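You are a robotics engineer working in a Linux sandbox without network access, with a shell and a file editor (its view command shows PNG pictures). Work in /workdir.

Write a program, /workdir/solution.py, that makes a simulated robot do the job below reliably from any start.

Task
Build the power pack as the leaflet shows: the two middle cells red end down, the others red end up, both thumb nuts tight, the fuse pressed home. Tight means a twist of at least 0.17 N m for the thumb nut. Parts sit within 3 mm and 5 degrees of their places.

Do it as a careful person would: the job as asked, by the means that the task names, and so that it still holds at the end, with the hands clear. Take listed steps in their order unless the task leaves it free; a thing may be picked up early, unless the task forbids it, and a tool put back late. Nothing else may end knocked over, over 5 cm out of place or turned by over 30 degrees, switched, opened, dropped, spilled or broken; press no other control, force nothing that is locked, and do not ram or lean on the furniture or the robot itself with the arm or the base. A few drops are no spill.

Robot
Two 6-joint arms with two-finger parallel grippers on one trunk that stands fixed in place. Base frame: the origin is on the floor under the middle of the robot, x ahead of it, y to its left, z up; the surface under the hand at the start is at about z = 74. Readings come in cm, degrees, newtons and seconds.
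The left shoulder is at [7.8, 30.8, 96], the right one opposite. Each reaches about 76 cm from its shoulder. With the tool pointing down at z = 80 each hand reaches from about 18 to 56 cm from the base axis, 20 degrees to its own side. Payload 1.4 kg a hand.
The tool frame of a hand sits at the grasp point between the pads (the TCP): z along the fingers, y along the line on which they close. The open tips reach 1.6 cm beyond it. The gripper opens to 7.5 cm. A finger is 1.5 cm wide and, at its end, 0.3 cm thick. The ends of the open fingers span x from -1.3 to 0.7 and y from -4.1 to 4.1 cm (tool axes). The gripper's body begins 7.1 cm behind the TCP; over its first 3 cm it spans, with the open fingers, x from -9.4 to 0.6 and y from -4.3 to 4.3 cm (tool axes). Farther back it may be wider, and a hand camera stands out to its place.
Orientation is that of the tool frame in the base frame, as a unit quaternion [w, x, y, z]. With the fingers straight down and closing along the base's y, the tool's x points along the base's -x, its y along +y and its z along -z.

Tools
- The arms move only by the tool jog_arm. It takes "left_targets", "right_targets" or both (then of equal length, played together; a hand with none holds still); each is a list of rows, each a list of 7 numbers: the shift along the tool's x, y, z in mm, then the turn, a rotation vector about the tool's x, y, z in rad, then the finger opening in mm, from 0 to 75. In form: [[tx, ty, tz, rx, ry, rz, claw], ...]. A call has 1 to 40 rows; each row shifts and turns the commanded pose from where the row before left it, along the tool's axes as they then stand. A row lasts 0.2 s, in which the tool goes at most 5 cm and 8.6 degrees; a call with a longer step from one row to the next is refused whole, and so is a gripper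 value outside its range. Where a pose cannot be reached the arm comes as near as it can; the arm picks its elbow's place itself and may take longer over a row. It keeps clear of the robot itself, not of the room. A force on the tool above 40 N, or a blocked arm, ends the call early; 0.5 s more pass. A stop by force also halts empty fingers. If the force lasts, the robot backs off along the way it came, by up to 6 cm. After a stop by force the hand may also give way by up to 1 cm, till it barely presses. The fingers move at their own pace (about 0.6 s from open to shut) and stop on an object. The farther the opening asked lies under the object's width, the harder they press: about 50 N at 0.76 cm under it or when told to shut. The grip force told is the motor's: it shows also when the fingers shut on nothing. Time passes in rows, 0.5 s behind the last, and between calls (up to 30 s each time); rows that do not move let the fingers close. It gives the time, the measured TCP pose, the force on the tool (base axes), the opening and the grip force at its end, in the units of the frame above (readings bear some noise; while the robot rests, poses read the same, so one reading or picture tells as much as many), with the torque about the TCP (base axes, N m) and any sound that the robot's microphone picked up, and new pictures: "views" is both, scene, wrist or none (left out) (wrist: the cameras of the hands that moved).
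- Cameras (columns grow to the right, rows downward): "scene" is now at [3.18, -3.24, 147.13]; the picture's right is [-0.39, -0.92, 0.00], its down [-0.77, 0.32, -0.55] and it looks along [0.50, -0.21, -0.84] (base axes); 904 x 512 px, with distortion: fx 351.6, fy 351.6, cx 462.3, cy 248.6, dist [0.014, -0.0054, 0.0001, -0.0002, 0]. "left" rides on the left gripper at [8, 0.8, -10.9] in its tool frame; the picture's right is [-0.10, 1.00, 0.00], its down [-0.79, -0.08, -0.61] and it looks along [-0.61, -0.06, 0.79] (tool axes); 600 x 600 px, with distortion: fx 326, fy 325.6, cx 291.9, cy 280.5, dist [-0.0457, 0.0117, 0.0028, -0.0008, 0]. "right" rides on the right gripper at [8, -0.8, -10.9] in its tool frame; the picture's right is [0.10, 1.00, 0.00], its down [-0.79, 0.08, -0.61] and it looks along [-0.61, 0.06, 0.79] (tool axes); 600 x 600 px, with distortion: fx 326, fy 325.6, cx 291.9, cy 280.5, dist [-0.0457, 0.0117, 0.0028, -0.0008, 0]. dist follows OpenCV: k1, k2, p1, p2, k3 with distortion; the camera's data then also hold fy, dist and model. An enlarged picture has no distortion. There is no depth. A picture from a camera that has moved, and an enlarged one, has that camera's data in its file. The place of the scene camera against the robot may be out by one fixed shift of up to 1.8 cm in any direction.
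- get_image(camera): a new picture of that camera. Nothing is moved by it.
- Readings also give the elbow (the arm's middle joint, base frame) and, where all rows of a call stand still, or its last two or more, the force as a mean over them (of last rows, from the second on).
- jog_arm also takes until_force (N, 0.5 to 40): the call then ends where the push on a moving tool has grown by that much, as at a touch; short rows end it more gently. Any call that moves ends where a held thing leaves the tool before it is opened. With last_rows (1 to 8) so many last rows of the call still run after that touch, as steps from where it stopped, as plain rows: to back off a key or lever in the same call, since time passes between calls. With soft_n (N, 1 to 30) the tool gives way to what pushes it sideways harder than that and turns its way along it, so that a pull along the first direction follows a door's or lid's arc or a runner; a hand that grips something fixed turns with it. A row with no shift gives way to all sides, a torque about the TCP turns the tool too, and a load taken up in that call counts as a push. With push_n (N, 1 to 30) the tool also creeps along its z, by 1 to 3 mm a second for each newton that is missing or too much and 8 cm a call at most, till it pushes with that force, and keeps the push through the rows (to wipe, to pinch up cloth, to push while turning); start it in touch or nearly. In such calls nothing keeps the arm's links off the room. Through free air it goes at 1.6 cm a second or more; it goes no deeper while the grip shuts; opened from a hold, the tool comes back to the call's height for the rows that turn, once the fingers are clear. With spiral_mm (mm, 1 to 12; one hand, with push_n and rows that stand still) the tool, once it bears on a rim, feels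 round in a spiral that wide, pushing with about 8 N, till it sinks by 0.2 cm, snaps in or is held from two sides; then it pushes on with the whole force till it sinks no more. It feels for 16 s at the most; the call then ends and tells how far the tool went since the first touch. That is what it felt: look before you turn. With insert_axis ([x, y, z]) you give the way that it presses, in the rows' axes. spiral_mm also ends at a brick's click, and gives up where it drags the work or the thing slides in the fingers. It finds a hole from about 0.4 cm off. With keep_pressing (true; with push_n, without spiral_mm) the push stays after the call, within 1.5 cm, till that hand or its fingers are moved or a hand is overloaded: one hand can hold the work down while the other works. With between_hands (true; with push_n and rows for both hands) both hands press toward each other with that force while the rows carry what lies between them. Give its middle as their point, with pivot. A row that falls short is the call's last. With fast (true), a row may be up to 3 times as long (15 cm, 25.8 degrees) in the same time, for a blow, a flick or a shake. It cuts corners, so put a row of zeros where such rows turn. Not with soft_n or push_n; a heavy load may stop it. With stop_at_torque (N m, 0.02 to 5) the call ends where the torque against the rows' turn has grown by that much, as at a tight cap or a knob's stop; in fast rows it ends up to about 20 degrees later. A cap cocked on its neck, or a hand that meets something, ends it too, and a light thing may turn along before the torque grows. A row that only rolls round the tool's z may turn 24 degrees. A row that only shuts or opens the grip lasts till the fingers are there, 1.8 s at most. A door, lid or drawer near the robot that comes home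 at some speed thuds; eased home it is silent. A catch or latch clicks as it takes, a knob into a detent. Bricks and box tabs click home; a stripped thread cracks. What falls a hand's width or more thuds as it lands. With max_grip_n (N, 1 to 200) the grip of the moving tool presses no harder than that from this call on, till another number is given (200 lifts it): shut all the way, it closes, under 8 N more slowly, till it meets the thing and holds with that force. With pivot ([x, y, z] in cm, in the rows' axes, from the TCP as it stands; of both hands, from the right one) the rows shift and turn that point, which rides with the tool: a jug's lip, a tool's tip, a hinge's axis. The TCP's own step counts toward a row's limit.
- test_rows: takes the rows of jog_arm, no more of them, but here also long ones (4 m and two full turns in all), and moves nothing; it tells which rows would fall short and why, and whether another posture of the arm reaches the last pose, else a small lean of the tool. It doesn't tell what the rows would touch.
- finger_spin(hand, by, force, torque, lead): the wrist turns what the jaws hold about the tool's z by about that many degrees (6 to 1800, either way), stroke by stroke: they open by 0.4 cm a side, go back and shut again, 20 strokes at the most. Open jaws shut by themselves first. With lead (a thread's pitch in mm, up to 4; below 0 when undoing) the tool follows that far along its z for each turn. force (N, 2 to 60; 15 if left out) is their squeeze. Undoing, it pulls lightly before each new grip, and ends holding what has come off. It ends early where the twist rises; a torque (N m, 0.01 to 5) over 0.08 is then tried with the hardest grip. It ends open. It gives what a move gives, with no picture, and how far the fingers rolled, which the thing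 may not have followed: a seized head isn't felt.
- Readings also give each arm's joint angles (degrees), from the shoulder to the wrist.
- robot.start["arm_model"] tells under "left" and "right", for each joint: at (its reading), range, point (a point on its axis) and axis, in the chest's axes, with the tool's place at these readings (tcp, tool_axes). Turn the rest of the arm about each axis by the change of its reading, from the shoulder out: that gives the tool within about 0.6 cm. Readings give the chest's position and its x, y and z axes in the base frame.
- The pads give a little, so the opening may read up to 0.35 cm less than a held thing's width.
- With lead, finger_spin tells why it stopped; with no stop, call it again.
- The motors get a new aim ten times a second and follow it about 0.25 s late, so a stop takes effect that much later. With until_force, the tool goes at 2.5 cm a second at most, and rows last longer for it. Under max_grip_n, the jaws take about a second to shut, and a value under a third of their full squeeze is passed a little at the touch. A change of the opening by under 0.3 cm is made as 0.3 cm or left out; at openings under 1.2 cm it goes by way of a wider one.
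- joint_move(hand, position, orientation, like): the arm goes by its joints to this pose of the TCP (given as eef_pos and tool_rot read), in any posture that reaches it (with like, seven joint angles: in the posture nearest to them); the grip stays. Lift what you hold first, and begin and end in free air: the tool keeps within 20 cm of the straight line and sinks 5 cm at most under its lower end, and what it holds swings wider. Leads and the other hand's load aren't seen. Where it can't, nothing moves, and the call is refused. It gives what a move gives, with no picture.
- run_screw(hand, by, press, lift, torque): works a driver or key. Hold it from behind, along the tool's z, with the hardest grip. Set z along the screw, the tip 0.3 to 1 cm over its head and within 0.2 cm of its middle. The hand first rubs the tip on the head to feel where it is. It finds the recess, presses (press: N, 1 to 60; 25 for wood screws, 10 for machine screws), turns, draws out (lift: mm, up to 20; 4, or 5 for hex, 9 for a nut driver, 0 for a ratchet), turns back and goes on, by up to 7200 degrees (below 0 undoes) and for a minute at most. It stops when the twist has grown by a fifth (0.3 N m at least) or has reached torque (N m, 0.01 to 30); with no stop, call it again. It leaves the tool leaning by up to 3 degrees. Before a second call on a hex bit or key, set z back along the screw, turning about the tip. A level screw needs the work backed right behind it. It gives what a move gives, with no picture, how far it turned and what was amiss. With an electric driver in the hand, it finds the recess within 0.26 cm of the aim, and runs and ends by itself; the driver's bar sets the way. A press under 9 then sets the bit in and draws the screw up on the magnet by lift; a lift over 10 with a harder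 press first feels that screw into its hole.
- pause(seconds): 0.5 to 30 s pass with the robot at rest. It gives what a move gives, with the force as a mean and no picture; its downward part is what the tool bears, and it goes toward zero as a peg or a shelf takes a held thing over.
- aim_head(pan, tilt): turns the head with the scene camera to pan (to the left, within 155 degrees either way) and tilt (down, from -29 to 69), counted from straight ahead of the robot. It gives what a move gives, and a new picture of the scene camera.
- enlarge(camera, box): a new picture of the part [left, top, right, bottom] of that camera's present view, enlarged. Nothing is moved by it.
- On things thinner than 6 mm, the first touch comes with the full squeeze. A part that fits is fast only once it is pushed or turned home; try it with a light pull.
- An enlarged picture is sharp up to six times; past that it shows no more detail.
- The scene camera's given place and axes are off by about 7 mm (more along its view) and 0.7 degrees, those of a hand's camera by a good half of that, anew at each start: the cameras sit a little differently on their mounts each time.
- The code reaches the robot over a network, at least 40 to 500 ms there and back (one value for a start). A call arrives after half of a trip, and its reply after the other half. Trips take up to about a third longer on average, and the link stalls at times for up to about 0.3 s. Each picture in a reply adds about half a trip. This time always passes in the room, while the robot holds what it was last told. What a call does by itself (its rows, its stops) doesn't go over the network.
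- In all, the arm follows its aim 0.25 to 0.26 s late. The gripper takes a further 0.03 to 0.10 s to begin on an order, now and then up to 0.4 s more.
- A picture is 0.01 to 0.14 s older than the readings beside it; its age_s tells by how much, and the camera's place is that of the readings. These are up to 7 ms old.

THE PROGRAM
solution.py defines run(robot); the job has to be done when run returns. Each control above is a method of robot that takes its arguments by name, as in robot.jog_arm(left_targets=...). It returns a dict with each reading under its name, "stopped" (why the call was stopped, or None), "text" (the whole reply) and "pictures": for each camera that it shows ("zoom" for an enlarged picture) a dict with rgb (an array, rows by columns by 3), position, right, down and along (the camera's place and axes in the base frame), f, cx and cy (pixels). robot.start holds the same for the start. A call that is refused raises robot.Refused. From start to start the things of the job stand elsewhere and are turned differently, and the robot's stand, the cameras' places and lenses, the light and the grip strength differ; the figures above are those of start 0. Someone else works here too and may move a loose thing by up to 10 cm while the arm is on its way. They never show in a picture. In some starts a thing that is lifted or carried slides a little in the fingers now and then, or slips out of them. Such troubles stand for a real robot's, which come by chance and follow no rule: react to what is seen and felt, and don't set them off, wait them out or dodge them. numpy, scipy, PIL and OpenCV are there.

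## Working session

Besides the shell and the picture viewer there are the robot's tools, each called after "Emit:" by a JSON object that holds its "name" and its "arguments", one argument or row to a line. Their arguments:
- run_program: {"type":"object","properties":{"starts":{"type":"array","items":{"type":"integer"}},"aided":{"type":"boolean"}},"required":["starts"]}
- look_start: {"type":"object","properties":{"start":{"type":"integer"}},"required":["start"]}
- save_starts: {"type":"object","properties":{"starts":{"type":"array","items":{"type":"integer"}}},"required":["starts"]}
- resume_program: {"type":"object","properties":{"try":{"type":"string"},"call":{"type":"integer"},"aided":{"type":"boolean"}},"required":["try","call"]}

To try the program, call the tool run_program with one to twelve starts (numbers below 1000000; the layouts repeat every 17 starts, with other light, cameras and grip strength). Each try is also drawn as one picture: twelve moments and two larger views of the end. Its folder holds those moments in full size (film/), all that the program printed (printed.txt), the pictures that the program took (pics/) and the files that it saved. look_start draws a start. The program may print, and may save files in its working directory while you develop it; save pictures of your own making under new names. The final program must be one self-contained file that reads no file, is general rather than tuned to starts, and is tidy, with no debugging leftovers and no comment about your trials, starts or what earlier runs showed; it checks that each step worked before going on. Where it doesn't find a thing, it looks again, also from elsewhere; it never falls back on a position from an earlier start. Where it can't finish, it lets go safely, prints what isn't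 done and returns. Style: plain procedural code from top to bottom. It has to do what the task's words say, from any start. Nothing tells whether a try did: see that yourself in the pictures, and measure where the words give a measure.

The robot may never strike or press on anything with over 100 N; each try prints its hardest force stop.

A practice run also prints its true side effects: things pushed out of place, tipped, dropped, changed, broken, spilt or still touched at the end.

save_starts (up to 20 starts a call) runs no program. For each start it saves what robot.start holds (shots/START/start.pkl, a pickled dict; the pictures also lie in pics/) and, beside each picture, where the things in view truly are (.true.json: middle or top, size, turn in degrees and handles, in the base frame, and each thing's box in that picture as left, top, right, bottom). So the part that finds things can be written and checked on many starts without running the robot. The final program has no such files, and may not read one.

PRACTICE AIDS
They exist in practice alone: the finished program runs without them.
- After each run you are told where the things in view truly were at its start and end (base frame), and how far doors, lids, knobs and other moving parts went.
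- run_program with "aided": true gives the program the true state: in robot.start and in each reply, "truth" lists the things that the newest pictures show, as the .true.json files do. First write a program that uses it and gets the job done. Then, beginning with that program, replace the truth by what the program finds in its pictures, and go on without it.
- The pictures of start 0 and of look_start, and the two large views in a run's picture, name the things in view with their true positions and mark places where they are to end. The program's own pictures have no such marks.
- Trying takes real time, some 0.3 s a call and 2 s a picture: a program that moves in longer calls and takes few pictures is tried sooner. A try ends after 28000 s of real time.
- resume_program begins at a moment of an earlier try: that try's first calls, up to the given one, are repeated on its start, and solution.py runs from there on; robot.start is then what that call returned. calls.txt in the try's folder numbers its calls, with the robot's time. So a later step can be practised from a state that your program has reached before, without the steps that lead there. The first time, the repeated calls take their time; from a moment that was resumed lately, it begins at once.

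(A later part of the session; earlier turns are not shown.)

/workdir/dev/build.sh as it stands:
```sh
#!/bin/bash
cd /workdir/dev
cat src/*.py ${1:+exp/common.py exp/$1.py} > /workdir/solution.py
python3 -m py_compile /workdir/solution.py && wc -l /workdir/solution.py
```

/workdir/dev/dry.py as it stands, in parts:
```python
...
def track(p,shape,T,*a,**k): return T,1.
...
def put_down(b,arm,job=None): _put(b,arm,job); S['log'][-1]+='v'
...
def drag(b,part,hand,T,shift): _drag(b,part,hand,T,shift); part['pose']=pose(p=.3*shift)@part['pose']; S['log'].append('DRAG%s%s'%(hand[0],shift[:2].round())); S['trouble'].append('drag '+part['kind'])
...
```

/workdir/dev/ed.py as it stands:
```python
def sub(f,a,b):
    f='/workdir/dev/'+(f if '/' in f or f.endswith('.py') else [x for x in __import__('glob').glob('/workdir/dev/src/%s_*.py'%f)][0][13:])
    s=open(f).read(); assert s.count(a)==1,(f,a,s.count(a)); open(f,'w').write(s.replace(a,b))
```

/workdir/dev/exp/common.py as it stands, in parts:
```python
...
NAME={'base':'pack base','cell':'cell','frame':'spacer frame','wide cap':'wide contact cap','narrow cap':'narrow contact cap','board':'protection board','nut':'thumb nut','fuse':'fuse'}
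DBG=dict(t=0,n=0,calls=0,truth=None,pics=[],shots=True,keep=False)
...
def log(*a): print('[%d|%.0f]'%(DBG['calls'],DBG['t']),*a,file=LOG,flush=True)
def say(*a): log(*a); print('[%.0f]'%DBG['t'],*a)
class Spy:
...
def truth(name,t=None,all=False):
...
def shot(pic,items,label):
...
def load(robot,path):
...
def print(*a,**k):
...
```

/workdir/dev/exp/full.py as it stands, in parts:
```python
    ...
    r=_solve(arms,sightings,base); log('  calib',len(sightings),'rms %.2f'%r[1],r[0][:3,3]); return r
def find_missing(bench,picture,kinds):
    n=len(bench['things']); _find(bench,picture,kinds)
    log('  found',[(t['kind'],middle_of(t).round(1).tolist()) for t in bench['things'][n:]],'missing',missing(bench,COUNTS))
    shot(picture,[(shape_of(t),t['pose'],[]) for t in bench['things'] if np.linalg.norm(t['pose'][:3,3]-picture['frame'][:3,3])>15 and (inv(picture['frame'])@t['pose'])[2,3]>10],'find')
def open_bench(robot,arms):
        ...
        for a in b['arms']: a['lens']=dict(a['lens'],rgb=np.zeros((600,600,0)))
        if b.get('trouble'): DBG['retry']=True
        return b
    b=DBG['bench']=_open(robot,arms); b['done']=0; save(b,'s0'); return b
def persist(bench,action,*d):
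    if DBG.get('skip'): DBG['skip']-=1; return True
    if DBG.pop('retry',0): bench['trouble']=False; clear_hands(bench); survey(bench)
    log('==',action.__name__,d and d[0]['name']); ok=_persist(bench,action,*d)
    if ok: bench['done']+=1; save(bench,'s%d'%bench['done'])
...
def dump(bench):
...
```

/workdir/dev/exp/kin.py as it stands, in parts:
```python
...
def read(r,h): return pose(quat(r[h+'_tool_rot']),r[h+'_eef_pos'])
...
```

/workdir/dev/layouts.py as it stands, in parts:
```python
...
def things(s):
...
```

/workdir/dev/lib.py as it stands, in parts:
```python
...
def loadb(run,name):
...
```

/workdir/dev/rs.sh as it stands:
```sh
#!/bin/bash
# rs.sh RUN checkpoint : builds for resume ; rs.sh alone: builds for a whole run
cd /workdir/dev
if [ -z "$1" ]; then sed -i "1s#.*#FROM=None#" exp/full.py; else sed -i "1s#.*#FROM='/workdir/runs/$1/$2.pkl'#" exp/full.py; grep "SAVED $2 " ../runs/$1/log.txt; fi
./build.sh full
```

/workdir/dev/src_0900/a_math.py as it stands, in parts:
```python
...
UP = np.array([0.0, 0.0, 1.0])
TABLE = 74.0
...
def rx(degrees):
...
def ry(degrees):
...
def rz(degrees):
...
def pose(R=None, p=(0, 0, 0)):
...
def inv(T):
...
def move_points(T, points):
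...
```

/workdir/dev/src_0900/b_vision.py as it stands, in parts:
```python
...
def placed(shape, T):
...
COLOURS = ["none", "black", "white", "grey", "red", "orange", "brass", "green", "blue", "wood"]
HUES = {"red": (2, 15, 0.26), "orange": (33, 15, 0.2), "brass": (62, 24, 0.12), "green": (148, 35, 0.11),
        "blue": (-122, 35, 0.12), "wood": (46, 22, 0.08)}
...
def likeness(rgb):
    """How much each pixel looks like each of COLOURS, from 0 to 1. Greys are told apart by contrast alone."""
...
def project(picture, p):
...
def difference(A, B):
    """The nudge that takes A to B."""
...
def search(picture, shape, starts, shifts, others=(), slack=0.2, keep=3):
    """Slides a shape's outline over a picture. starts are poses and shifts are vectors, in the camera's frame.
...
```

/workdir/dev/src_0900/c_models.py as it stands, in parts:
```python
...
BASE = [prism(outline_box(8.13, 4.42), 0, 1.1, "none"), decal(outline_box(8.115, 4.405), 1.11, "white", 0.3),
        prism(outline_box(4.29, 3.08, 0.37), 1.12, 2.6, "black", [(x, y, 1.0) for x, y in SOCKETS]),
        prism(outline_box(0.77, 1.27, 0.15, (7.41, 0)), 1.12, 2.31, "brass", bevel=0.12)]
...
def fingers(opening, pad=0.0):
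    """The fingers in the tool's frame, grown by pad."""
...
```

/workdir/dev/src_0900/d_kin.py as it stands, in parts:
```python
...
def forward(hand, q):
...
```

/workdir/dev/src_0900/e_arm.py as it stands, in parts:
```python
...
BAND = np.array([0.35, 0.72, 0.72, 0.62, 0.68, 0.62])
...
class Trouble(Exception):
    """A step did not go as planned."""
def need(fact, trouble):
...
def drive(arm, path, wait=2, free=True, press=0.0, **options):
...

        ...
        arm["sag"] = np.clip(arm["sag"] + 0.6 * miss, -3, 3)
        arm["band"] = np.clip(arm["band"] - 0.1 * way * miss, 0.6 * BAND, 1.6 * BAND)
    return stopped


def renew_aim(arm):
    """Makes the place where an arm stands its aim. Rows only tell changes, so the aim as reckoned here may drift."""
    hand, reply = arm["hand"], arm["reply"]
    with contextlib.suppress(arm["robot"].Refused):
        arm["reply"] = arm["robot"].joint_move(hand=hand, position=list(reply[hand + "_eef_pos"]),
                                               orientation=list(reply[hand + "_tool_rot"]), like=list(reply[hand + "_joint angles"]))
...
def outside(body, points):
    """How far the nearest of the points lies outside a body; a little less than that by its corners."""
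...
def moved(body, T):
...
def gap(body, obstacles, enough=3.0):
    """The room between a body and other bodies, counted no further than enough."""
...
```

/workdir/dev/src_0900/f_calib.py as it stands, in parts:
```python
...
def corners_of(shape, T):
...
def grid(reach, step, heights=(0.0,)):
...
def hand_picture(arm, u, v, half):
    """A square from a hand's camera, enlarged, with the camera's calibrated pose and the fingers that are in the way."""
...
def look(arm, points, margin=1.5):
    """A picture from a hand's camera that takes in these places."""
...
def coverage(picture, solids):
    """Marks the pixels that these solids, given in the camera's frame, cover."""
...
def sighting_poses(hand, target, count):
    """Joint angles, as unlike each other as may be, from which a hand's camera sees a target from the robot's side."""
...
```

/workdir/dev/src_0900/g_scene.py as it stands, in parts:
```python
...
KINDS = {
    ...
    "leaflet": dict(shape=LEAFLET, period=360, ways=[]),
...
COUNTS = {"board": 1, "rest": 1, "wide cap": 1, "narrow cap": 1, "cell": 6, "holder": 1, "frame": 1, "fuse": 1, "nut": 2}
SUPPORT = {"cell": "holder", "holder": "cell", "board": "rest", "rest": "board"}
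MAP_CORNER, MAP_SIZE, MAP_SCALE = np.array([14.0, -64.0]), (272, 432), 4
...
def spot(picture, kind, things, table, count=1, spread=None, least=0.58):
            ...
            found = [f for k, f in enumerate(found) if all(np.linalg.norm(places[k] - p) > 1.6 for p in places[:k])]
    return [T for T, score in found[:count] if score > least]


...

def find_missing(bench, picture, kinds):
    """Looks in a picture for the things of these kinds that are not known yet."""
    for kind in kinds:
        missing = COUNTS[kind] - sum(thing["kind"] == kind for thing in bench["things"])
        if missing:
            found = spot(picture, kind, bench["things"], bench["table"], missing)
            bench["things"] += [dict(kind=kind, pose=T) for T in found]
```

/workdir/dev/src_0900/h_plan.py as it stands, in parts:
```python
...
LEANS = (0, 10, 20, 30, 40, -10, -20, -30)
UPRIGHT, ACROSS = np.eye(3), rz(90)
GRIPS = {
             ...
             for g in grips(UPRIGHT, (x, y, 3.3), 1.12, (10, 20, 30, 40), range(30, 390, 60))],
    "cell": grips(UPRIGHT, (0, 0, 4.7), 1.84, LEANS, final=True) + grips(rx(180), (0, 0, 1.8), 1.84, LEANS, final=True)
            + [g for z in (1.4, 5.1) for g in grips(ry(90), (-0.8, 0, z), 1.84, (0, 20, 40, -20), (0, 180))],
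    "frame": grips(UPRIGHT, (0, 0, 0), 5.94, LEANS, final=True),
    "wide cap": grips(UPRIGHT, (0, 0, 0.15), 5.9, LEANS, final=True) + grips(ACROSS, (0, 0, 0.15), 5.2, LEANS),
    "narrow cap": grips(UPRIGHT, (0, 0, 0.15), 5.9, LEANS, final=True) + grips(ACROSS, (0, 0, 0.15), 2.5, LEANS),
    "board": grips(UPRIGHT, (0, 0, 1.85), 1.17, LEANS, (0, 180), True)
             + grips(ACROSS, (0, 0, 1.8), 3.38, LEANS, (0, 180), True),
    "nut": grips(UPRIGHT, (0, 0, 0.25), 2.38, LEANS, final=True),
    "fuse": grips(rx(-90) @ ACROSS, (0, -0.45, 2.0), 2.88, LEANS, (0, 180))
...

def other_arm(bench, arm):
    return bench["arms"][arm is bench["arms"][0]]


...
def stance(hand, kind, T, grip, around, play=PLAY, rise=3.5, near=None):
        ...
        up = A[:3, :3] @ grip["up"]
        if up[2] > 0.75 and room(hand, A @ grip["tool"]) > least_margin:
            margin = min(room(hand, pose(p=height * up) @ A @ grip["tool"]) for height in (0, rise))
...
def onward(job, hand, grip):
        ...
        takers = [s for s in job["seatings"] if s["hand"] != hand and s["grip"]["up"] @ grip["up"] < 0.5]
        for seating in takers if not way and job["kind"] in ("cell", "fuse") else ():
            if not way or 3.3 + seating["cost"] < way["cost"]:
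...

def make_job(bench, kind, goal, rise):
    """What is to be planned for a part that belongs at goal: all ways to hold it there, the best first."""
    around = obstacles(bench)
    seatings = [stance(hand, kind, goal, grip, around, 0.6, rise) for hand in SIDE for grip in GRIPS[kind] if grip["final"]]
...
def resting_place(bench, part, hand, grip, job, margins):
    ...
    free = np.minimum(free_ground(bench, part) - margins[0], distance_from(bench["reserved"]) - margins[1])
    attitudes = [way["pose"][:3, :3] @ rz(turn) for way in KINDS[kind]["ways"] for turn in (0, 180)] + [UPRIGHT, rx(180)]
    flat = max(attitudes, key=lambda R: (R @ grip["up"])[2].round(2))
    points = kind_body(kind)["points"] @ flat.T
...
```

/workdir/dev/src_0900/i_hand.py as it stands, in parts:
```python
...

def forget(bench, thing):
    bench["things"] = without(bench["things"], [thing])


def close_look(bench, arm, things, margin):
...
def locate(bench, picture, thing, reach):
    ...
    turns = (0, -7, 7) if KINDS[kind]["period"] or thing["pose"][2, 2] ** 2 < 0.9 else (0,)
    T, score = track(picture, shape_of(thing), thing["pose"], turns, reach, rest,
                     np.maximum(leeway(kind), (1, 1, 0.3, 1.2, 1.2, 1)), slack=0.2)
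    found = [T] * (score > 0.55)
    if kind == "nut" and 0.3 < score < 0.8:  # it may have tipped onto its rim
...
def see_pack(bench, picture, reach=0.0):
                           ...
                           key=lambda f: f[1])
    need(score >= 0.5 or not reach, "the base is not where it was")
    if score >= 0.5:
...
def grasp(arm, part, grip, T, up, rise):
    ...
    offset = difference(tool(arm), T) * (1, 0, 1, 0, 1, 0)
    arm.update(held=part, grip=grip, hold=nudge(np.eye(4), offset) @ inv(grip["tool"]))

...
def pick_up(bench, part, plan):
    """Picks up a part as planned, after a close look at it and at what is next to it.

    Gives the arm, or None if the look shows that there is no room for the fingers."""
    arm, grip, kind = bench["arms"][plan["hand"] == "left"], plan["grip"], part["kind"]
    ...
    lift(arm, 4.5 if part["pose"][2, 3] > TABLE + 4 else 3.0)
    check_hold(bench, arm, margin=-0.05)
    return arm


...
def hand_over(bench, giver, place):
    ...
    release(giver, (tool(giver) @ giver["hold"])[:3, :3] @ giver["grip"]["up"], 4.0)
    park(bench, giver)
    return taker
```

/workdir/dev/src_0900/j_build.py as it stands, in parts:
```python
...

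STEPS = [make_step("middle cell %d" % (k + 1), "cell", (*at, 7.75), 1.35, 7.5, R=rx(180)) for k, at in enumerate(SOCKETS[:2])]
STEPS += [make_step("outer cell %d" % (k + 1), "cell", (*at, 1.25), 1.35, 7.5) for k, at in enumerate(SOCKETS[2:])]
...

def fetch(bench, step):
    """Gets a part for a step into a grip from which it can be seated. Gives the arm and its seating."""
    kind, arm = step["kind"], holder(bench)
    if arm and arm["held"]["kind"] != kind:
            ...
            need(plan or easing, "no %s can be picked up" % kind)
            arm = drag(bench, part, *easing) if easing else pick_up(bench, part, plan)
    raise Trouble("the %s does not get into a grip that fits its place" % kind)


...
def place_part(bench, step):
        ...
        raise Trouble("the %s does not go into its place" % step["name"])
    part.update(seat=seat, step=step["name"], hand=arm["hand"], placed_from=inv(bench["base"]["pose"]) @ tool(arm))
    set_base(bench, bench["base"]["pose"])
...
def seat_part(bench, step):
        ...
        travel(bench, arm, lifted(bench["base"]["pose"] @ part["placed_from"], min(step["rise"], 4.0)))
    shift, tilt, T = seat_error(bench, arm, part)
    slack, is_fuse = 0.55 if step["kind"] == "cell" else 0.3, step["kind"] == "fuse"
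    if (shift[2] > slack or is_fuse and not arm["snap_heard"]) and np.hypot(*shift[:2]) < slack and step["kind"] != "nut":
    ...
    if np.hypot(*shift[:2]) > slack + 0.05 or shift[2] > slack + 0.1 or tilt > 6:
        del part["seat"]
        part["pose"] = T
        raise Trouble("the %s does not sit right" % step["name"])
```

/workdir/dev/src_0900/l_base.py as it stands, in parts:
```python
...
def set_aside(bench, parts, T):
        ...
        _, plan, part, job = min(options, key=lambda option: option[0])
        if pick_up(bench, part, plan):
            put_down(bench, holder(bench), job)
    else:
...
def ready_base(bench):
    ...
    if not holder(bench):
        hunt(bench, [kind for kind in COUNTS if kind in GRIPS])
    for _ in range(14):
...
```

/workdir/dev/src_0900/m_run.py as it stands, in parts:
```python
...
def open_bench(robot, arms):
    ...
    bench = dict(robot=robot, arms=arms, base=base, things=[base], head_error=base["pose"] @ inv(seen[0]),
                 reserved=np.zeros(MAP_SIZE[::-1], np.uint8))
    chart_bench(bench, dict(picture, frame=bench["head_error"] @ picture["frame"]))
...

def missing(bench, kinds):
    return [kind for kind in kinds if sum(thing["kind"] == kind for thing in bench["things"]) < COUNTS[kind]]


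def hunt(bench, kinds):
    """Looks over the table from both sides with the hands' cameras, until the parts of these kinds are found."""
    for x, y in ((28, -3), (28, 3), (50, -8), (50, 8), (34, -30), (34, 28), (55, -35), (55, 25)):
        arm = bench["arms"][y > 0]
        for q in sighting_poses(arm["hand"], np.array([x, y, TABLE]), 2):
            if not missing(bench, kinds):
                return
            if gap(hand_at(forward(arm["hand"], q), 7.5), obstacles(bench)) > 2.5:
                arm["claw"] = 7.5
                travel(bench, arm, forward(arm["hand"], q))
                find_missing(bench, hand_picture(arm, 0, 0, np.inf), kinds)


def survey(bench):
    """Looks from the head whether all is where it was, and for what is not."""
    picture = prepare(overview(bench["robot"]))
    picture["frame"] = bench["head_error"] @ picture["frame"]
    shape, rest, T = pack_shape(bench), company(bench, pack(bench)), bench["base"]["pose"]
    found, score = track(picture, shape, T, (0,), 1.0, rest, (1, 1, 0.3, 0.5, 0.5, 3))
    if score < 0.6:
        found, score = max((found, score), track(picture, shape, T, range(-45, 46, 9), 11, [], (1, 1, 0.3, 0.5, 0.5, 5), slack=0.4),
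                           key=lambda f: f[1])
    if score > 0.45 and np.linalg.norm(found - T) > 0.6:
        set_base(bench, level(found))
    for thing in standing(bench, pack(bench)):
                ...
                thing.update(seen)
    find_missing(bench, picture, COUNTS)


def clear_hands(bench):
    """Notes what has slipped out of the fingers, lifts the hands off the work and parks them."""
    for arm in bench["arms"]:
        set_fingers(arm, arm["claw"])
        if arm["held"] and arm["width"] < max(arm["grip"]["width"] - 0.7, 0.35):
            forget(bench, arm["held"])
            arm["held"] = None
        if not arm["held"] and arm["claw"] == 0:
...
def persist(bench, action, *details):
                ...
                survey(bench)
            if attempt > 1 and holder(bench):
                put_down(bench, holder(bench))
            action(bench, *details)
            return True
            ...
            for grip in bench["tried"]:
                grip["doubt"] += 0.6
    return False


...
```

```bash
cd /workdir/dev; cat > e1.py <<'E'
from ed import sub
# ---- perception
sub('g','''    return [T for T, score in found[:count] if score > least]
''','''    return [T for T, score in found if score > least and is_vacant(kind, T, things)][:count]


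def is_vacant(kind, T, things):
    """Whether no known thing fills the place where a thing of a kind is seen."""
    middle = middle_of(dict(kind=kind, pose=T))[None]
    return all(outside(body_at(thing["kind"], thing["pose"]), middle) > 0 for thing in things if thing["kind"] != SUPPORT.get(kind))
''')
sub('g','''def find_missing(bench, picture, kinds):
    """Looks in a picture for the things of these kinds that are not known yet."""
    for kind in kinds:
        missing = COUNTS[kind] - sum(thing["kind"] == kind for thing in bench["things"])
        if missing:
            found = spot(picture, kind, bench["things"], bench["table"], missing)
            bench["things"] += [dict(kind=kind, pose=T) for T in found]
''','''def lack(bench, kind):
    """How many things of a kind are not known."""
    return COUNTS[kind] - sum(thing["kind"] == kind for thing in bench["things"])


def find_missing(bench, picture, kinds, least=0.58):
    """Looks in a picture for the things of these kinds that are not known yet, as they would lie on the table."""
    for kind in kinds:
        if lack(bench, kind):
            found = spot(picture, kind, bench["things"], bench["table"], lack(bench, kind), least=least)
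            bench["things"] += [dict(kind=kind, pose=T) for T in found]


# ----------------------------------------------------------------------------- finding what has fallen
# A part that has slipped out of the fingers may lie in any attitude, and on top of other things.

def bright_solids(kind):
    shape = KINDS[kind]["shape"]
    return [s for s in shape if s["colour"] in HUES] or shape


def odd_colours(picture, kind, things):
    """A coarse copy of a picture: 1 where it shows a part's colours though no known thing has them there,
    nil where one has, and below nil elsewhere. Also gives its size against the picture's."""
    zoom = 5 * (picture["frame"][2, 3] - TABLE) / picture["f"]
    image = cv2.resize(picture["image"], None, fx=zoom, fy=zoom, interpolation=cv2.INTER_AREA)
    colours = {s["colour"] for s in bright_solids(kind)} - {"none"}
    shown = likeness(image)[..., [COLOURS.index(colour) for colour in colours]].max(-1) > 0.5
    if "white" in colours:
        shown &= lightness(image) > 1.12
    alike = [s for thing in things for s in placed(shape_of(thing), inv(picture["frame"]) @ thing["pose"])
             if s["colour"] in colours or thing["kind"] == "leaflet"]
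    known = cv2.dilate(cv2.resize(coverage(picture, alike), image.shape[1::-1]), np.ones((3, 3)))
    return np.where(shown, known == 0, -0.6).astype(np.float32), zoom


def odd_places(picture, kind, things):
    """Where the largest odd patches of a part's colours would lie if they were near the table, the largest first."""
    weights, zoom = odd_colours(picture, kind, things)
    patches = cv2.morphologyEx((weights > 0).astype(np.uint8), cv2.MORPH_OPEN, np.ones((3, 3)))
    _, _, stats, centres = cv2.connectedComponentsWithStats(cv2.dilate(patches, np.ones((5, 5))))
    places = [on_ray(picture, centres[k] / zoom, TABLE + 2) for k in 1 + np.argsort(-stats[1:, cv2.CC_STAT_AREA])]
    return [p for p in places if 18 < p[0] < 75 and abs(p[1]) < 62 and np.linalg.norm(p - picture["frame"][:3, 3]) < 50]


def on_ray(picture, uv, height):
    """The place at this height that a picture shows at a pixel."""
    eye, ray = picture["frame"][:3, 3], picture["frame"][:3, :3] @ np.r_[(uv - (picture["cx"], picture["cy"])) / picture["f"], 1]
    return eye + ray * (height - eye[2]) / min(ray[2], -1e-3)


def attitudes(kind):
    """Rotations that cover all the ways in which a part can be turned."""
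    period = KINDS[kind]["period"]
    apart = 22.5 if period else 11.25
    tilts = [rz(side) @ rx(tilt) @ rz(-side) for tilt in np.arange(0, 181, apart)
             for side in np.linspace(0, 360, max(round(360 * np.sin(np.radians(tilt)) / apart), 1), endpoint=False)]
    return [R @ rz(turn) for R in tilts for turn in range(0, period or 1, 15)]


def likely_poses(picture, kind, things, place):
    """Poses of a part in about the direction of a place, those first whose outlines best take in the odd colours."""
    weights, zoom = odd_colours(picture, kind, things)
    view, corners = inv(picture["frame"]), corners_of(bright_solids(kind), np.eye(4))
    middle, pixel = corners.mean(0), project(picture, move_points(view, place))
    reach = int(2.5 * np.ptp(corners, axis=0).max()) + 4
    weights = cv2.copyMakeBorder(weights, *[100] * 4, cv2.BORDER_CONSTANT, value=-0.1)
    options = []
    for R, clearance in itertools.product(attitudes(kind), (0, 1.5, 3.5, 6, 8.5)):
        height = TABLE + clearance - ((corners - middle) @ R[2]).min()
        T = pose(R, on_ray(picture, pixel, height) - R @ middle)
        outline = cv2.convexHull((zoom * project(picture, move_points(view @ T, corners))).round().astype(np.int32) + 100)
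        left, top, width, depth = cv2.boundingRect(outline)
        window = weights[max(top - reach, 0):top + depth + reach, max(left - reach, 0):left + width + reach]
        if window.shape == (depth + 2 * reach, width + 2 * reach):
            inside = cv2.fillConvexPoly(np.zeros((depth, width), np.float32), outline - np.int32((left, top)), 1)
            _, best, _, at = cv2.minMaxLoc(cv2.matchTemplate(window, inside, cv2.TM_CCORR))
            options.append((best, R, pixel + np.subtract(at, reach) / zoom, height))
    options.sort(key=lambda option: -option[0])
    return [pose(R, on_ray(picture, uv, height) - R @ middle) for _, R, uv, height in options[:200]]


def seek(picture, kind, things, place):
    """Finds a part in about the direction of a place, however it lies. Gives its pose and its score."""
    shape, view, best = KINDS[kind]["shape"], inv(picture["frame"]), (None, 0.0)
    starts = [view @ T for T in likely_poses(picture, kind, things, place)]
    others, around = in_sight(picture, pose(p=place), 10, things), [body_at(thing["kind"], thing["pose"]) for thing in things]
    for _, A in search(picture, shape, starts, grid(0.5, 0.25), others, 0.25, 16) if starts else ():
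        T = picture["frame"] @ A
        T, score = fit(picture, shape, T, pose(p=middle_of(dict(kind=kind, pose=T))), (1, 1, 1.5, 12, 12, 12), others, (0.8, 0.4, 0.2))
        body = body_at(kind, T)
        if score > best[1] and -1 < body["low"][2] - TABLE and min(body["low"][2] - TABLE, gap(body, around)) < 1 and is_vacant(
                kind, T, [thing for thing in things if thing["kind"] == kind]):
            best = (T, score)
    return best
''')
sub('h','''def other_arm(bench''','''def body_at(kind, T):
    return moved(kind_body(kind), T)


def other_arm(bench''')
import re,glob
for f in glob.glob('src/[h-m]_*.py'):
    s=open(f).read()
    t=re.sub(r'moved\(kind_body\(([^()]*)\), ',r'body_at(\1, ',s).replace('def body_at(kind, T):\n    return body_at(kind, T)','def body_at(kind, T):\n    return moved(kind_body(kind), T)')
    open(f,'w').write(t)
sub('h','if up[2] > 0.75 and','if up[2] > 0.68 and')
sub('h','for seating in takers if not way and job["kind"] in ("cell", "fuse") else ():','for seating in takers if not way else ():')
# ---- grips
sub('c','''for z in (1.4, 5.1) for g in grips(ry(90), (-0.8, 0, z), 1.84, (0, 20, 40, -20), (0, 180))],''','''for z in (1.4, 5.1, 3.25) for g in grips(ry(90), (-0.8, 0, z), 1.84, (0, 20, 40, -20), (0, 180))],''')
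sub('c','''grips(ACROSS, (0, 0, 0.15), 5.2, LEANS),''','''grips(ACROSS, (0, 0, 0.15), 5.2, LEANS)
                + grips(OVERTURNED @ ACROSS, (0, 0, 1.05), 5.2, LEANS) + grips(OVERTURNED, (0, 0, 1.05), 5.9, LEANS),''')
sub('c','''grips(ACROSS, (0, 0, 0.15), 2.5, LEANS),''','''grips(ACROSS, (0, 0, 0.15), 2.5, LEANS)
                  + grips(OVERTURNED @ ACROSS, (0, 0, 1.05), 2.5, LEANS) + grips(OVERTURNED, (0, 0, 1.05), 5.9, LEANS),''')
sub('c','''2.38, LEANS, final=True),''','''2.38, LEANS, final=True) + grips(OVERTURNED, (0, 0, 1.27), 2.38, LEANS),''')
sub('c','UPRIGHT, ACROSS = np.eye(3), rz(90)','UPRIGHT, ACROSS, OVERTURNED = np.eye(3), rz(90), rx(180)')
sub('c','grips(rx(180), (0, 0, 1.8)','grips(OVERTURNED, (0, 0, 1.8)')
sub('h','[UPRIGHT, rx(180)]','[UPRIGHT, OVERTURNED]')
sub('h','''    attitudes = [way''','''    ways = [way''')
sub('h','flat = max(attitudes,','flat = max(ways,')
sub('j','R=rx(180))','R=OVERTURNED)')
# ---- slips
sub('e','''        arm["band"] = np.clip(arm["band"] - 0.1 * way * miss, 0.6 * BAND, 1.6 * BAND)
    return stopped
''','''        arm["band"] = np.clip(arm["band"] - 0.1 * way * miss, 0.6 * BAND, 1.6 * BAND)
    need(not has_lost(arm) and "left the tool" not in str(stopped), "something has slipped out of the %s hand" % arm["hand"])
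    return stopped


def has_lost(arm):
    """Whether the fingers have shut further than what they were holding would let them."""
    return arm["held"] and arm["width"] < max(arm["grip"]["width"] - 0.7, 0.35)
''')
sub('i','''def forget(bench, thing):
    bench["things"] = without(bench["things"], [thing])
''','''def forget(bench, thing):
    bench["things"] = without(bench["things"], [thing])
    bench["last_seen"][thing["kind"]] = middle_of(thing)
''')
sub('i','''    T, score = track(picture, shape_of(thing), thing["pose"], turns, reach, rest,
                     np.maximum(leeway(kind), (1, 1, 0.3, 1.2, 1.2, 1)), slack=0.2)
''','''    spread = np.maximum(leeway(kind), (1, 1, 0.8, 8, 8, 8) if thing.get("askew") else (1, 1, 0.3, 1.2, 1.2, 1))
    T, score = track(picture, shape_of(thing), thing["pose"], turns, reach, rest, spread, slack=0.2)
''')
sub('i','need(score >= 0.5 or not reach, "the base','need(score >= (0.5 if reach else 0.35), "the base')
sub('i','''    arm.update(held=part, grip=grip, hold''','''    part.update(askew=False, fallen=False)
    arm.update(held=part, grip=grip, hold''')
sub('h','''def make_job(bench, kind, goal, rise):
    """What is to be planned for a part that belongs at goal: all ways to hold it there, the best first."""
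    around = obstacles(bench)''','''def make_job(bench, kind, goal, rise, gone=()):
    """What is to be planned for a part that belongs at goal, once some things are gone: all ways to hold it there, the best first."""
    around = obstacles(bench, gone)''')
sub('j','''def fetch(bench, step):''','''def strays(bench):
    """The loose parts that lie on the base or lean over it."""
    back, size = inv(bench["base"]["pose"]), BASE[0]["corners"].max(0)[:2] - 0.3
    return [part for part in standing(bench, pack(bench))
            if part.get("askew") and (abs(body_at(part["kind"], back @ part["pose"])["points"][:, :2]) < size).all(1).any()]


def take(bench, parts, job):
    """Picks up the handiest of these parts, or draws it into the open if it is hemmed in."""
    picks = [(best_pick(part["kind"], part["pose"], obstacles(bench, [part]), job if job["kind"] == part["kind"] else None), part)
             for part in parts]
    plan, part = min(picks, key=lambda pick: pick[0]["total"] if pick[0] else np.inf)
    kind, cost = part["kind"], plan["cost"] if plan else np.inf
    easing = cost > (4 if kind in ("nut", "board") else 2.3) and kind != "cell" and plan_drag(bench, part, cost - 1.2)
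    need(plan or easing, "no %s can be picked up" % kind)
    if easing:
        drag(bench, part, *easing)
    else:
        pick_up(bench, part, plan)


def fetch(bench, step):''')
s=open('src/j_build.py').read()
a=s.index('    kind, arm = step["kind"], holder(bench)'); b=s.index('    raise Trouble("the %s does not get into a grip')
s=s[:a]+'''    kind = step["kind"]
    if not holder(bench) and not loose(bench, kind):
        hunt(bench, [kind])
    job = make_job(bench, kind, bench["base"]["pose"] @ step["seat"], step["rise"], strays(bench))
    need(job["seatings"], "no hand can reach the place of the %s" % step["name"])
    for _ in range(10):
        arm = holder(bench)
        wanted = arm and arm["held"]["kind"] == kind and not strays(bench)
        way = wanted and onward(job, arm["hand"], arm["grip"])
        if way and "meeting" in way:
            hand_over(bench, arm, way["meeting"])
        elif way:
            return arm, way
        elif arm:
            put_down(bench, arm, job if wanted else None)
        else:
            need(strays(bench) or loose(bench, kind), "no %s is to be found" % kind)
            take(bench, strays(bench) or loose(bench, kind), job)
'''+s[b:]
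a=s.index('    part.update(seat=seat, step=step["name"], hand='); b=s.index('    shift, tilt, T = seat_error(bench, arm, part)\n    slack')
s=s[:a]+'''    part.update(seat=seat, step=step["name"])
    set_base(bench, bench["base"]["pose"])
    release(arm, UP, 4.0, 1.0)
    return arm


def part_of(bench, step):
    """The part that has been put in the place of a step, or None."""
    return next((thing for thing in mounted(bench) if thing["step"] == step["name"]), None)


def note_fallen_in(bench, step):
    """Takes a part that has fallen right into the place of a step for the part of that step."""
    for part, seat in itertools.product(loose(bench, step["kind"]), likenesses(step["kind"], step["seat"], 5)):
        off = difference(bench["base"]["pose"] @ seat, part["pose"])
        if part.get("fallen") and (abs(off) < (0.6, 0.6, 1.2, 0.15, 0.15, 0.1)).all() and not part_of(bench, step):
            part.update(seat=seat, step=step["name"], fallen=False, pose=bench["base"]["pose"] @ seat)


def stand_over(bench, step):
    """Brings a hand over the part that is in the place of a step. Gives the arm."""
    part = part_of(bench, step)
    seatings = make_job(bench, step["kind"], part["pose"], min(step["rise"], 4.0), [part])["seatings"]
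    need(seatings, "no hand can reach the place of the %s" % step["name"])
    arm = bench["arms"][seatings[0]["hand"] == "left"]
    arm.update(claw=seatings[0]["grip"]["width"] + 1.0, snap_heard=False)
    travel(bench, arm, lifted(seatings[0]["tool"], min(step["rise"], 4.0)))
    return arm


def seat_part(bench, step):
    """Puts a step's part in its place unless it is there, and looks whether it sits right."""
    note_fallen_in(bench, step)
    arm = stand_over(bench, step) if part_of(bench, step) else place_part(bench, step)
    part = part_of(bench, step)
'''+s[b:]
s=s.replace('''        del part["seat"]
        part["pose"] = T
''','''        del part["seat"]
        part.update(pose=T, askew=True)
''')
open('src/j_build.py','w').write(s)
sub('i','''    """Picks up a part as planned, after a close look at it and at what is next to it.

    Gives the arm, or None if the look shows that there is no room for the fingers."""''','''    """Picks up a part as planned, unless a close look at it and at what is next to it shows no room for the fingers."""''')
sub('i','''        grip["doubt"] += 0.6
        return None
''','''        grip["doubt"] += 0.6
        return
''')
sub('i','''margin=-0.05)
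    return arm
''','''margin=-0.05)
''')
sub('i','''    park(bench, giver)
    return taker
''','''    park(bench, giver)
''')
sub('l','''        if pick_up(bench, part, plan):
''','''        pick_up(bench, part, plan)
        if holder(bench):
''')
sub('l','hunt(bench, [kind for kind in COUNTS if kind in GRIPS])','hunt(bench, PARTS)')
sub('g','SUPPORT = {','PARTS = [kind for kind in COUNTS if kind in GRIPS]\nSUPPORT = {')
s=open('src/m_run.py').read()
a=s.index('def missing('); b=s.index('def survey(')
s=s[:a]+'''def missing(bench, kinds):
    return [kind for kind in kinds if lack(bench, kind)]


def look_for(bench, arm, kinds):
    """Looks from where a hand stands for the missing parts of these kinds."""
    wide = hand_picture(arm, 0, 0, np.inf)
    find_missing(bench, wide, kinds, 0.78)
    for kind in missing(bench, kinds):
        for place in odd_places(wide, kind, bench["things"])[:lack(bench, kind) + 1]:
            if lack(bench, kind):
                T, score = seek(look(arm, [place], np.ptp(kind_body(kind)["points"]) / 2 + 4), kind, bench["things"], place)
                bench["things"] += [dict(kind=kind, pose=T, askew=True, fallen=True)] * (score > 0.68)


def hunt(bench, kinds):
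    """Looks with the hands' cameras for the missing parts of these kinds: where they were last seen, then all over the table."""
    places = [bench["last_seen"][kind][:2] for kind in missing(bench, kinds) if kind in bench["last_seen"]]
    for x, y in places + [bench["base"]["pose"][:2, 3], (28, -3), (28, 3), (50, -8), (50, 8), (34, -30), (34, 28), (55, -35), (55, 25)]:
        arm = bench["arms"][int(y > 0)]
        for q in sighting_poses(arm["hand"], np.array([x, y, TABLE]), 2) if missing(bench, kinds) else ():
            if missing(bench, kinds) and gap(hand_at(forward(arm["hand"], q), 7.5), obstacles(bench)) > 2.5:
                arm["claw"] = 7.5
                travel(bench, arm, forward(arm["hand"], q))
                look_for(bench, arm, kinds)


'''+s[b:]
open('src/m_run.py','w').write(s)
sub('m','''    """Looks from the head whether all is where it was, and for what is not."""''','''    """Looks from the head whether all is where it was, and forgets the parts that are not."""''')
sub('m','    find_missing(bench, picture, COUNTS)\n','    find_missing(bench, picture, ("holder", "rest"))\n')
sub('m','''reserved=np.zeros''','''last_seen={}, reserved=np.zeros''')
sub('m','''        if arm["held"] and arm["width"] < max(arm["grip"]["width"] - 0.7, 0.35):
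            forget(bench, arm["held"])
''','''        if has_lost(arm):
            forget(bench, arm["held"])
''')
sub('m','''    """Notes what has slipped out of the fingers, lifts the hands off the work and parks them."""
''','''    """Notes what has slipped out of the fingers, lifts the hands off the work and parks them."""
    company(bench)
''')
sub('m','''            if attempt > 1 and holder(bench):
                put_down(bench, holder(bench))
''','''                if holder(bench) and (attempt > 1 or missing(bench, PARTS)):
                    put_down(bench, holder(bench))
                hunt(bench, PARTS)
''')
E
python3 e1.py && ./build.sh && grep -n "kind_body(" src/*.py | cut -c1-150; cat dry.py | head -70
```

```text
"""dry.py a-b : ideal robot; seeds < 17 are the real layouts, others are shuffled"""
exec(open('/workdir/dev/lib.py').read())
import copy,traceback,builtins
BENCHES=pickle.load(open('/workdir/dev/benches.pkl','rb'))
S={}
class Robot:
    class Refused(Exception): pass
def drive(arm,path,wait=2,free=True,press=0.0,**o):
    arm['q']=np.array(path[-1]); S['t']+=.2*(len(path)+wait+2)+.9
    if arm['claw']>0: arm['width']=arm['claw']
def set_fingers(arm,o):
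    arm['claw']=float(np.clip(o,0,7.5)); arm['width']=arm['claw'] or S['w']; S['t']+=1.5
def renew_aim(arm): pass
_grasp=grasp
def grasp(arm,part,grip,T,up,rise):
    S['w']=grip['width']; _grasp(arm,part,grip,T,up,rise); S['log'].append('%s%s%d'%(arm['hand'][0].upper(),part['kind'][:2],grip['lean'])); S['room']=min(S['room'],room(arm['hand'],T))
def close_look(bench,arm,things,margin): company(bench); S['t']+=.5; return dict(frame=np.eye(4))
def locate(*a): return True
def see_hold(*a,**k): return True
def see_pack(*a,**k): pass
def track(p,shape,T,*a,**k): return T,1.
def hunt(*a): pass
def survey(*a): pass
def seat_error(bench,arm,part): return np.zeros(3),0,part['pose']
def see_nut(*a): S['w']=2.38
def screw_on(arm,nut,ends):
    S['ends']=np.ptp(ends); swing(arm,nut,ends); nut['seat']=lifted(nut['seat'],-PITCH*np.ptp(ends)/360); nut['pose']=lifted(nut['pose'],-PITCH*np.ptp(ends)/360)
    if nut['seat'][2,3]<NUT_HOME: nut['twists']=[.3]*3; S['log'].append('(%d)'%S['ends'])
_slide=slide_base
def slide_base(b,path):
    _slide(b,path); B=b['base']['pose']; S['log'].append('[%.0f,%.0f,%.0f a%.1f]'%(*B[:2,3],np.degrees(np.arctan2(B[1,0],B[0,0])),awkwardness(B)))
_put=put_down
def put_down(b,arm,job=None): _put(b,arm,job); S['log'][-1]+='v'
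_drag=drag
def drag(b,part,hand,T,shift): _drag(b,part,hand,T,shift); part['pose']=pose(p=.3*shift)@part['pose']; S['log'].append('DRAG%s%s'%(hand[0],shift[:2].round())); S['trouble'].append('drag '+part['kind'])
_seat=seat_part
def seat_part(b,step):
    for a in b['arms']: a['snap_heard']=True
    _seat(b,step); S['log'][-1]+='.'
_route=route
def route(b,arm,q):
    t=time.process_time(); r=_route(b,arm,q); S['route']+=time.process_time()-t; return r
def print(*a,**k):
    if a[0]=='Trouble:':
        S['trouble'].append(str(a[1])+' @'+'<'.join(f.name for f in traceback.extract_tb(sys.exc_info()[2])[::-1][1:4]))
        pickle.dump((dict(S['bench'],robot=None,arms=[dict(x,robot=None) for x in S['bench']['arms']]),0),open('/tmp/dry/s%d_t%d.pkl'%(S['seed'],len(S['trouble'])),'wb'))
    else: S['end']=a[0][:40]
def shuffle(b,rng):
    def ok(t,T,m):
        body=moved(kind_body(t['kind']),T); others=[o for o in b['things'] if o is not t and not (o['kind']==SUPPORT.get(t['kind']) and t.get('on'))]
        fp=footprint(corners_of(shape_of(t),T)); d=distance_from(1-b['bare'])
        if d[fp>0].min()<.5 or T[0,3]>66: return False
        return all(distance_from(footprint(corners_of(shape_of(o),o['pose'])))[fp>0].min()>m for o in others)
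    for t in [b['base']]+[t for t in b['things'] if t['kind'] in GRIPS and t['kind']!='base']*2:
        if t['kind']=='cell' and t['pose'][2,3]>TABLE+.2 and any(o['kind']=='holder' and np.linalg.norm((o['pose']-t['pose'])[:2,3])<6 for o in b['things']): continue
        for _ in range(40):
            p=t['pose'][:3,3]; T=pose(p=p+np.r_[rng.uniform(-7,7,2)*((.7,1) if t is not b['base'] else (.5,.5)),0])@pose(rz(rng.uniform(0,360)))@pose(p=-p)@t['pose']
            if t['kind'] in('board','fuse') and t['pose'][2,3]>TABLE+.9 and any(o['kind']=='rest' and np.linalg.norm((o['pose']-t['pose'])[:2,3])<8 for o in b['things']): break
            if ok(t,T,2.0): t['pose']=T; break
def open_bench(robot,arms):
    b=copy.deepcopy(BENCHES[S['seed']%17]); rng=np.random.default_rng(S['seed'])
    if S['seed']>=17: shuffle(b,rng)
    for a in arms: OFFSET[a['hand']][:]=rng.normal(0,2,6); a['q']=park_pose(a['hand'])
    b.update(robot=robot,arms=arms); S['bench']=b; meetings.cache_clear(); return b
def make_arm(robot,hand): return dict(robot=robot,hand=hand,q=None,offset=OFFSET[hand],sag=np.zeros(6),claw=7.5,width=7.5,held=None)
def one(seed):
    S.clear(); S.update(seed=seed,t=0,log=[''],trouble=[],room=99,route=0,w=0,end='crash'); t=time.process_time()
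    try: run(Robot())
    except Exception: S['trouble'].append(traceback.format_exc()[-400:])
    builtins.print(seed,S['end'],'cpu %.0f (route %.0f) sim %.0f room %.0f'%(time.process_time()-t,S['route'],S['t'],S['room']),' '.join(S['log']) if VERBOSE or S['trouble'] else len(S['log']),flush=True)Traceback (most recent call last):
  File "/workdir/dev/e1.py", line 128, in <module>
    sub('c','''for z in (1.4, 5.1) for g in grips(ry(90), (-0.8, 0, z), 1.84, (0, 20, 40, -20), (0, 180))],''','''for z in (1.4, 5.1, 3.25) for g in grips(ry(90), (-0.8, 0, z), 1.84, (0, 20, 40, -20), (0, 180))],''')
    ~~~^^^^^^^^^^^^^^^^^^^^^^^^^^^^^^^^^^^^^^^^^^^^^^^^^^^^^^^^^^^^^^^^^^^^^^^^^^^^^^^^^^^^^^^^^^^^^^^^^^^^^^^^^^^^^^^^^^^^^^^^^^^^^^^^^^^^^^^^^^^^^^^^^^^^^^^^^^^^^^^^^^^^^^^^^^^^^^^^^^^^^^^^^^^^^^^^^^^^^^^^^^^^^^^^^
  File "/workdir/dev/ed.py", line 3, in sub
    s=open(f).read(); assert s.count(a)==1,(f,a,s.count(a)); open(f,'w').write(s.replace(a,b))
                             ^^^^^^^^^^^^^
AssertionError: ('/workdir/dev/src/c_models.py', 'for z in (1.4, 5.1) for g in grips(ry(90), (-0.8, 0, z), 1.84, (0, 20, 40, -20), (0, 180))],', 0)
```

```bash
cd /workdir/dev; cp src_0900/*.py src/; sed -i "s/^sub('c',/sub('h',/" e1.py; python3 e1.py && ./build.sh && grep -n "kind_body(" src/*.py | cut -c1-150
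```

```text
2378 /workdir/solution.py
src/h_plan.py:54:def kind_body(kind):
src/h_plan.py:59:    return moved(kind_body(kind), T)
src/h_plan.py:105:    best, floor = None, min(TABLE, move_points(T, kind_body(kind)["points"])[:, 2].min()) - 0.15
src/h_plan.py:212:    points = kind_body(kind)["points"] @ flat.T
src/l_base.py:24:    clouds = [move_points(thing["pose"], kind_body(thing["kind"])["points"])[::3, :2] for thing in things] + [rim]
src/m_run.py:30:                T, score = seek(look(arm, [place], np.ptp(kind_body(kind)["points"]) / 2 + 4), kind, bench["things"], place)
```

```bash
cd /workdir/dev; cat > exp/drop_tail.py <<'E'

# ---- injected slips
import inspect,random
RNG=random.Random(SEED)
_getattr=Spy.__getattr__
def spy_get(s,k):
    f=_getattr(s,k)
    if k!='jog_arm': return f
    def g(**kw):
        b=DBG.get('bench'); ph=DBG.get('phase')
        if b and ph:
            hand='left' if 'left_targets' in kw else 'right'; arm=b['arms'][hand=='left']; rows=kw[hand+'_targets']
            st=[x.function for x in inspect.stack(0)]
            want={'lift':('pick_up','lift'),'fly':('bring','fly'),'near':('bring','fly'),'side':('bring','glide'),'down':('enter',),'trim':('trim',),'meet':('hand_over','fly')}[ph]
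            if arm['held'] and arm['held']['kind']!='base' and len(rows)>5 and all(w in st for w in want) and (ph!='near' or len(rows)<40):
                n=len(rows)-3; i=RNG.randrange(max(n-7,1),n) if ph=='near' else RNG.randrange(1,n)
                rows=[list(r) for r in rows[:i+3]]
                for r in rows[i:]: r[6]=min(10*arm['width']+9,75)
                DBG['phase']=None
                f(**dict(kw,**{hand+'_targets':rows})); out=f(**{hand+'_targets':[[0]*7]*2},views='none')
                s.joint_move(hand=hand,position=list(out[hand+'_eef_pos']),orientation=list(out[hand+'_tool_rot']),like=list(out[hand+'_joint angles']))
                say('INJECT',ph,arm['held']['kind'],'row',i,'of',n+3,np.round(out[hand+'_eef_pos'],1))
                return dict(out,stopped='the held thing left the tool')
        return f(**kw)
    return g
Spy.__getattr__=spy_get
_persist2=persist
def persist(bench,action,*d):
    if not DBG.get('skip') and d and action.__name__=='seat_part' and not DBG.get('retry'):
        k=d[0]['kind']; opts=PHASES or ['lift','fly','fly','near','near','down','down']+['side']*2*(k in('frame','wide cap','board'))+['meet']*2*(k=='fuse' or 'middle' in d[0]['name'])
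        DBG['phase']=RNG.choice(opts)
    if not DBG.get('skip') and bench['done']>=UNTIL: return False
    return _persist2(bench,action,*d)
E
cat >> exp/common.py <<'E'
def light(pic): return dict(pic,image=pic['image'].round().clip(0,255).astype(np.uint8),covered=pic['covered'].astype(np.uint8),items=None)
_seek=seek
def seek(picture,kind,things,place):
    t=time.process_time(); T,s=_seek(picture,kind,things,place)
    pickle.dump((light(picture),kind,[dict(x) for x in things],place,T,s),open('seek%d.pkl'%DBG['calls'],'wb'))
    log('  SEEK',kind,'near',place.round(1),'score %.2f'%s,*(() if T is None else (middle_of(dict(kind=kind,pose=T)).round(1),'up',T[:3,2])),'cpu %.0f'%(time.process_time()-t),'TRUE',[np.round(x['centre'],1).tolist() for x in truth(NAME[kind]) if np.hypot(*(np.array(x['centre'][:2])-place[:2]))<9])
    shot(picture,[] if T is None else [(KINDS[kind]['shape'],T,in_sight(picture,T,10,things))],'seek %.2f'%s); return T,s
_look_for=look_for
def look_for(bench,arm,kinds):
    p=hand_picture(arm,0,0,np.inf); pickle.dump((light(p),missing(bench,kinds),[dict(x) for x in bench['things']],bench['table'],truth(None,all=True)),open('wide%d.pkl'%DBG['calls'],'wb'))
    _look_for(bench,arm,kinds)
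E
python3 - <<'E'
from ed import sub
sub('exp/full.py','''def find_missing(bench,picture,kinds):
    n=len(bench['things']); _find(bench,picture,kinds)
''','''def find_missing(bench,picture,kinds,least=.58):
    n=len(bench['things']); _find(bench,picture,kinds,least)
''')
sub('exp/full.py',"DBG['retry']=True\n","DBG['retry']=True\n        b.setdefault('last_seen',{})\n")
sub('exp/full.py',"clear_hands(bench); survey(bench)\n","clear_hands(bench); survey(bench); holder(bench) or hunt(bench,PARTS)\n")
sub('exp/common.py',"'hunt',","")
E
cat > dr.sh <<'E'
#!/bin/bash
# dr.sh SEED UNTIL PHASES [RUN ckpt] : build with injected slips
cd /workdir/dev; ./rs.sh $4 $5 >/tmp/rs.out; grep SAVED /tmp/rs.out
(cat exp/full.py; echo "SEED=$1; UNTIL=$2; PHASES=$3"; cat exp/drop_tail.py) > exp/drop.py; ./build.sh drop
E
chmod +x dr.sh; ./dr.sh 1 99 None
cat > t_seek.py <<'E'
exec(open('/workdir/dev/lib.py').read())
b=loadb('044_start57','s2')
tr=pickle.load(open('/workdir/runs/044_start57/tracks223.pkl','rb'))
print(len(tr)); pic=tr[-1][0]
print([ (t['kind'],t['pose'][:3,3].round(1)) for t in tr[-1][5]][:30], pic['f'], pic['frame'][:3,3])
things=tr[-1][5]
t=time.time(); P=odd_places(pic,'cell',things); print(P,time.time()-t)
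for p in P[:2]:
    t=time.time(); T,s=seek(pic,'cell',things,p); print(s,T,time.time()-t)
E
OMP_NUM_THREADS=1 python3 t_seek.py
```

```text
2591 /workdir/solution.pyTraceback (most recent call last):
  File "/workdir/dev/t_seek.py", line 1, in <module>
    exec(open('/workdir/dev/lib.py').read())
    ~~~~^^^^^^^^^^^^^^^^^^^^^^^^^^^^^^^^^^^^
  File "<string>", line 2, in <module>
  File "/workdir/dev/src/g_scene.py", line 50, in <module>
    PARTS = [kind for kind in COUNTS if kind in GRIPS]
                                                ^^^^^
NameError: name 'GRIPS' is not defined
```

```bash
cd /workdir/dev; python3 - <<'E'
from ed import sub
sub('g','PARTS = [kind for kind in COUNTS if kind in GRIPS]','FIXTURES = ["rest", "holder"]\nPARTS = [kind for kind in COUNTS if kind not in FIXTURES]')
sub('m','("holder", "rest"))','FIXTURES)')
E
./dr.sh 1 99 None; OMP_NUM_THREADS=1 python3 t_seek.py
```

```text
2592 /workdir/solution.py
2
[('base', array([37.5, -4.6, 74. ])), ('leaflet', array([67.7, -3.2, 74.5])), ('board', array([ 51.3, -19.2,  74.8])), ('rest', array([ 51., -22.,  74.])), ('wide cap', array([61.3, -9.8, 74. ])), ('narrow cap', array([ 35.6, -22. ,  74. ])), ('cell', array([59.6, 24. , 74.2])), ('cell', array([59.1, -2.9, 74.2])), ('cell', array([39.2, -4.6, 81.8])), ('cell', array([ 37.9, -31. ,  73.7])), ('holder', array([52. , 16.5, 74.1])), ('frame', array([37.5, 16.1, 74. ])), ('fuse', array([ 43.2, -23.6,  74.4])), ('nut', array([ 43.9, -38.1,  74. ])), ('nut', array([42.7, 13.1, 73.9])), ('cell', array([59.1, -3. , 74.2]))] 490.2 [23.69 -4.62 89.38]
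[array([37.02, -6.16, 76.  ]), array([47.92, -2.37, 76.  ]), array([39.3 , -3.06, 76.  ])] 0.029595375061035156
0.7460911673557052 [[ 0.99  0.01  0.13 34.07]
 [-0.01 -0.99  0.16 -6.09]
 [ 0.13 -0.16 -0.98 81.82]
 [ 0.    0.    0.    1.  ]] 4.073137283325195
0.4580704327104968 [[ 0.87  0.42 -0.26 35.13]
 [-0.46  0.88 -0.11 -5.29]
 [ 0.18  0.22  0.96 76.3 ]
 [ 0.    0.    0.    1.  ]] 4.014744520187378
```

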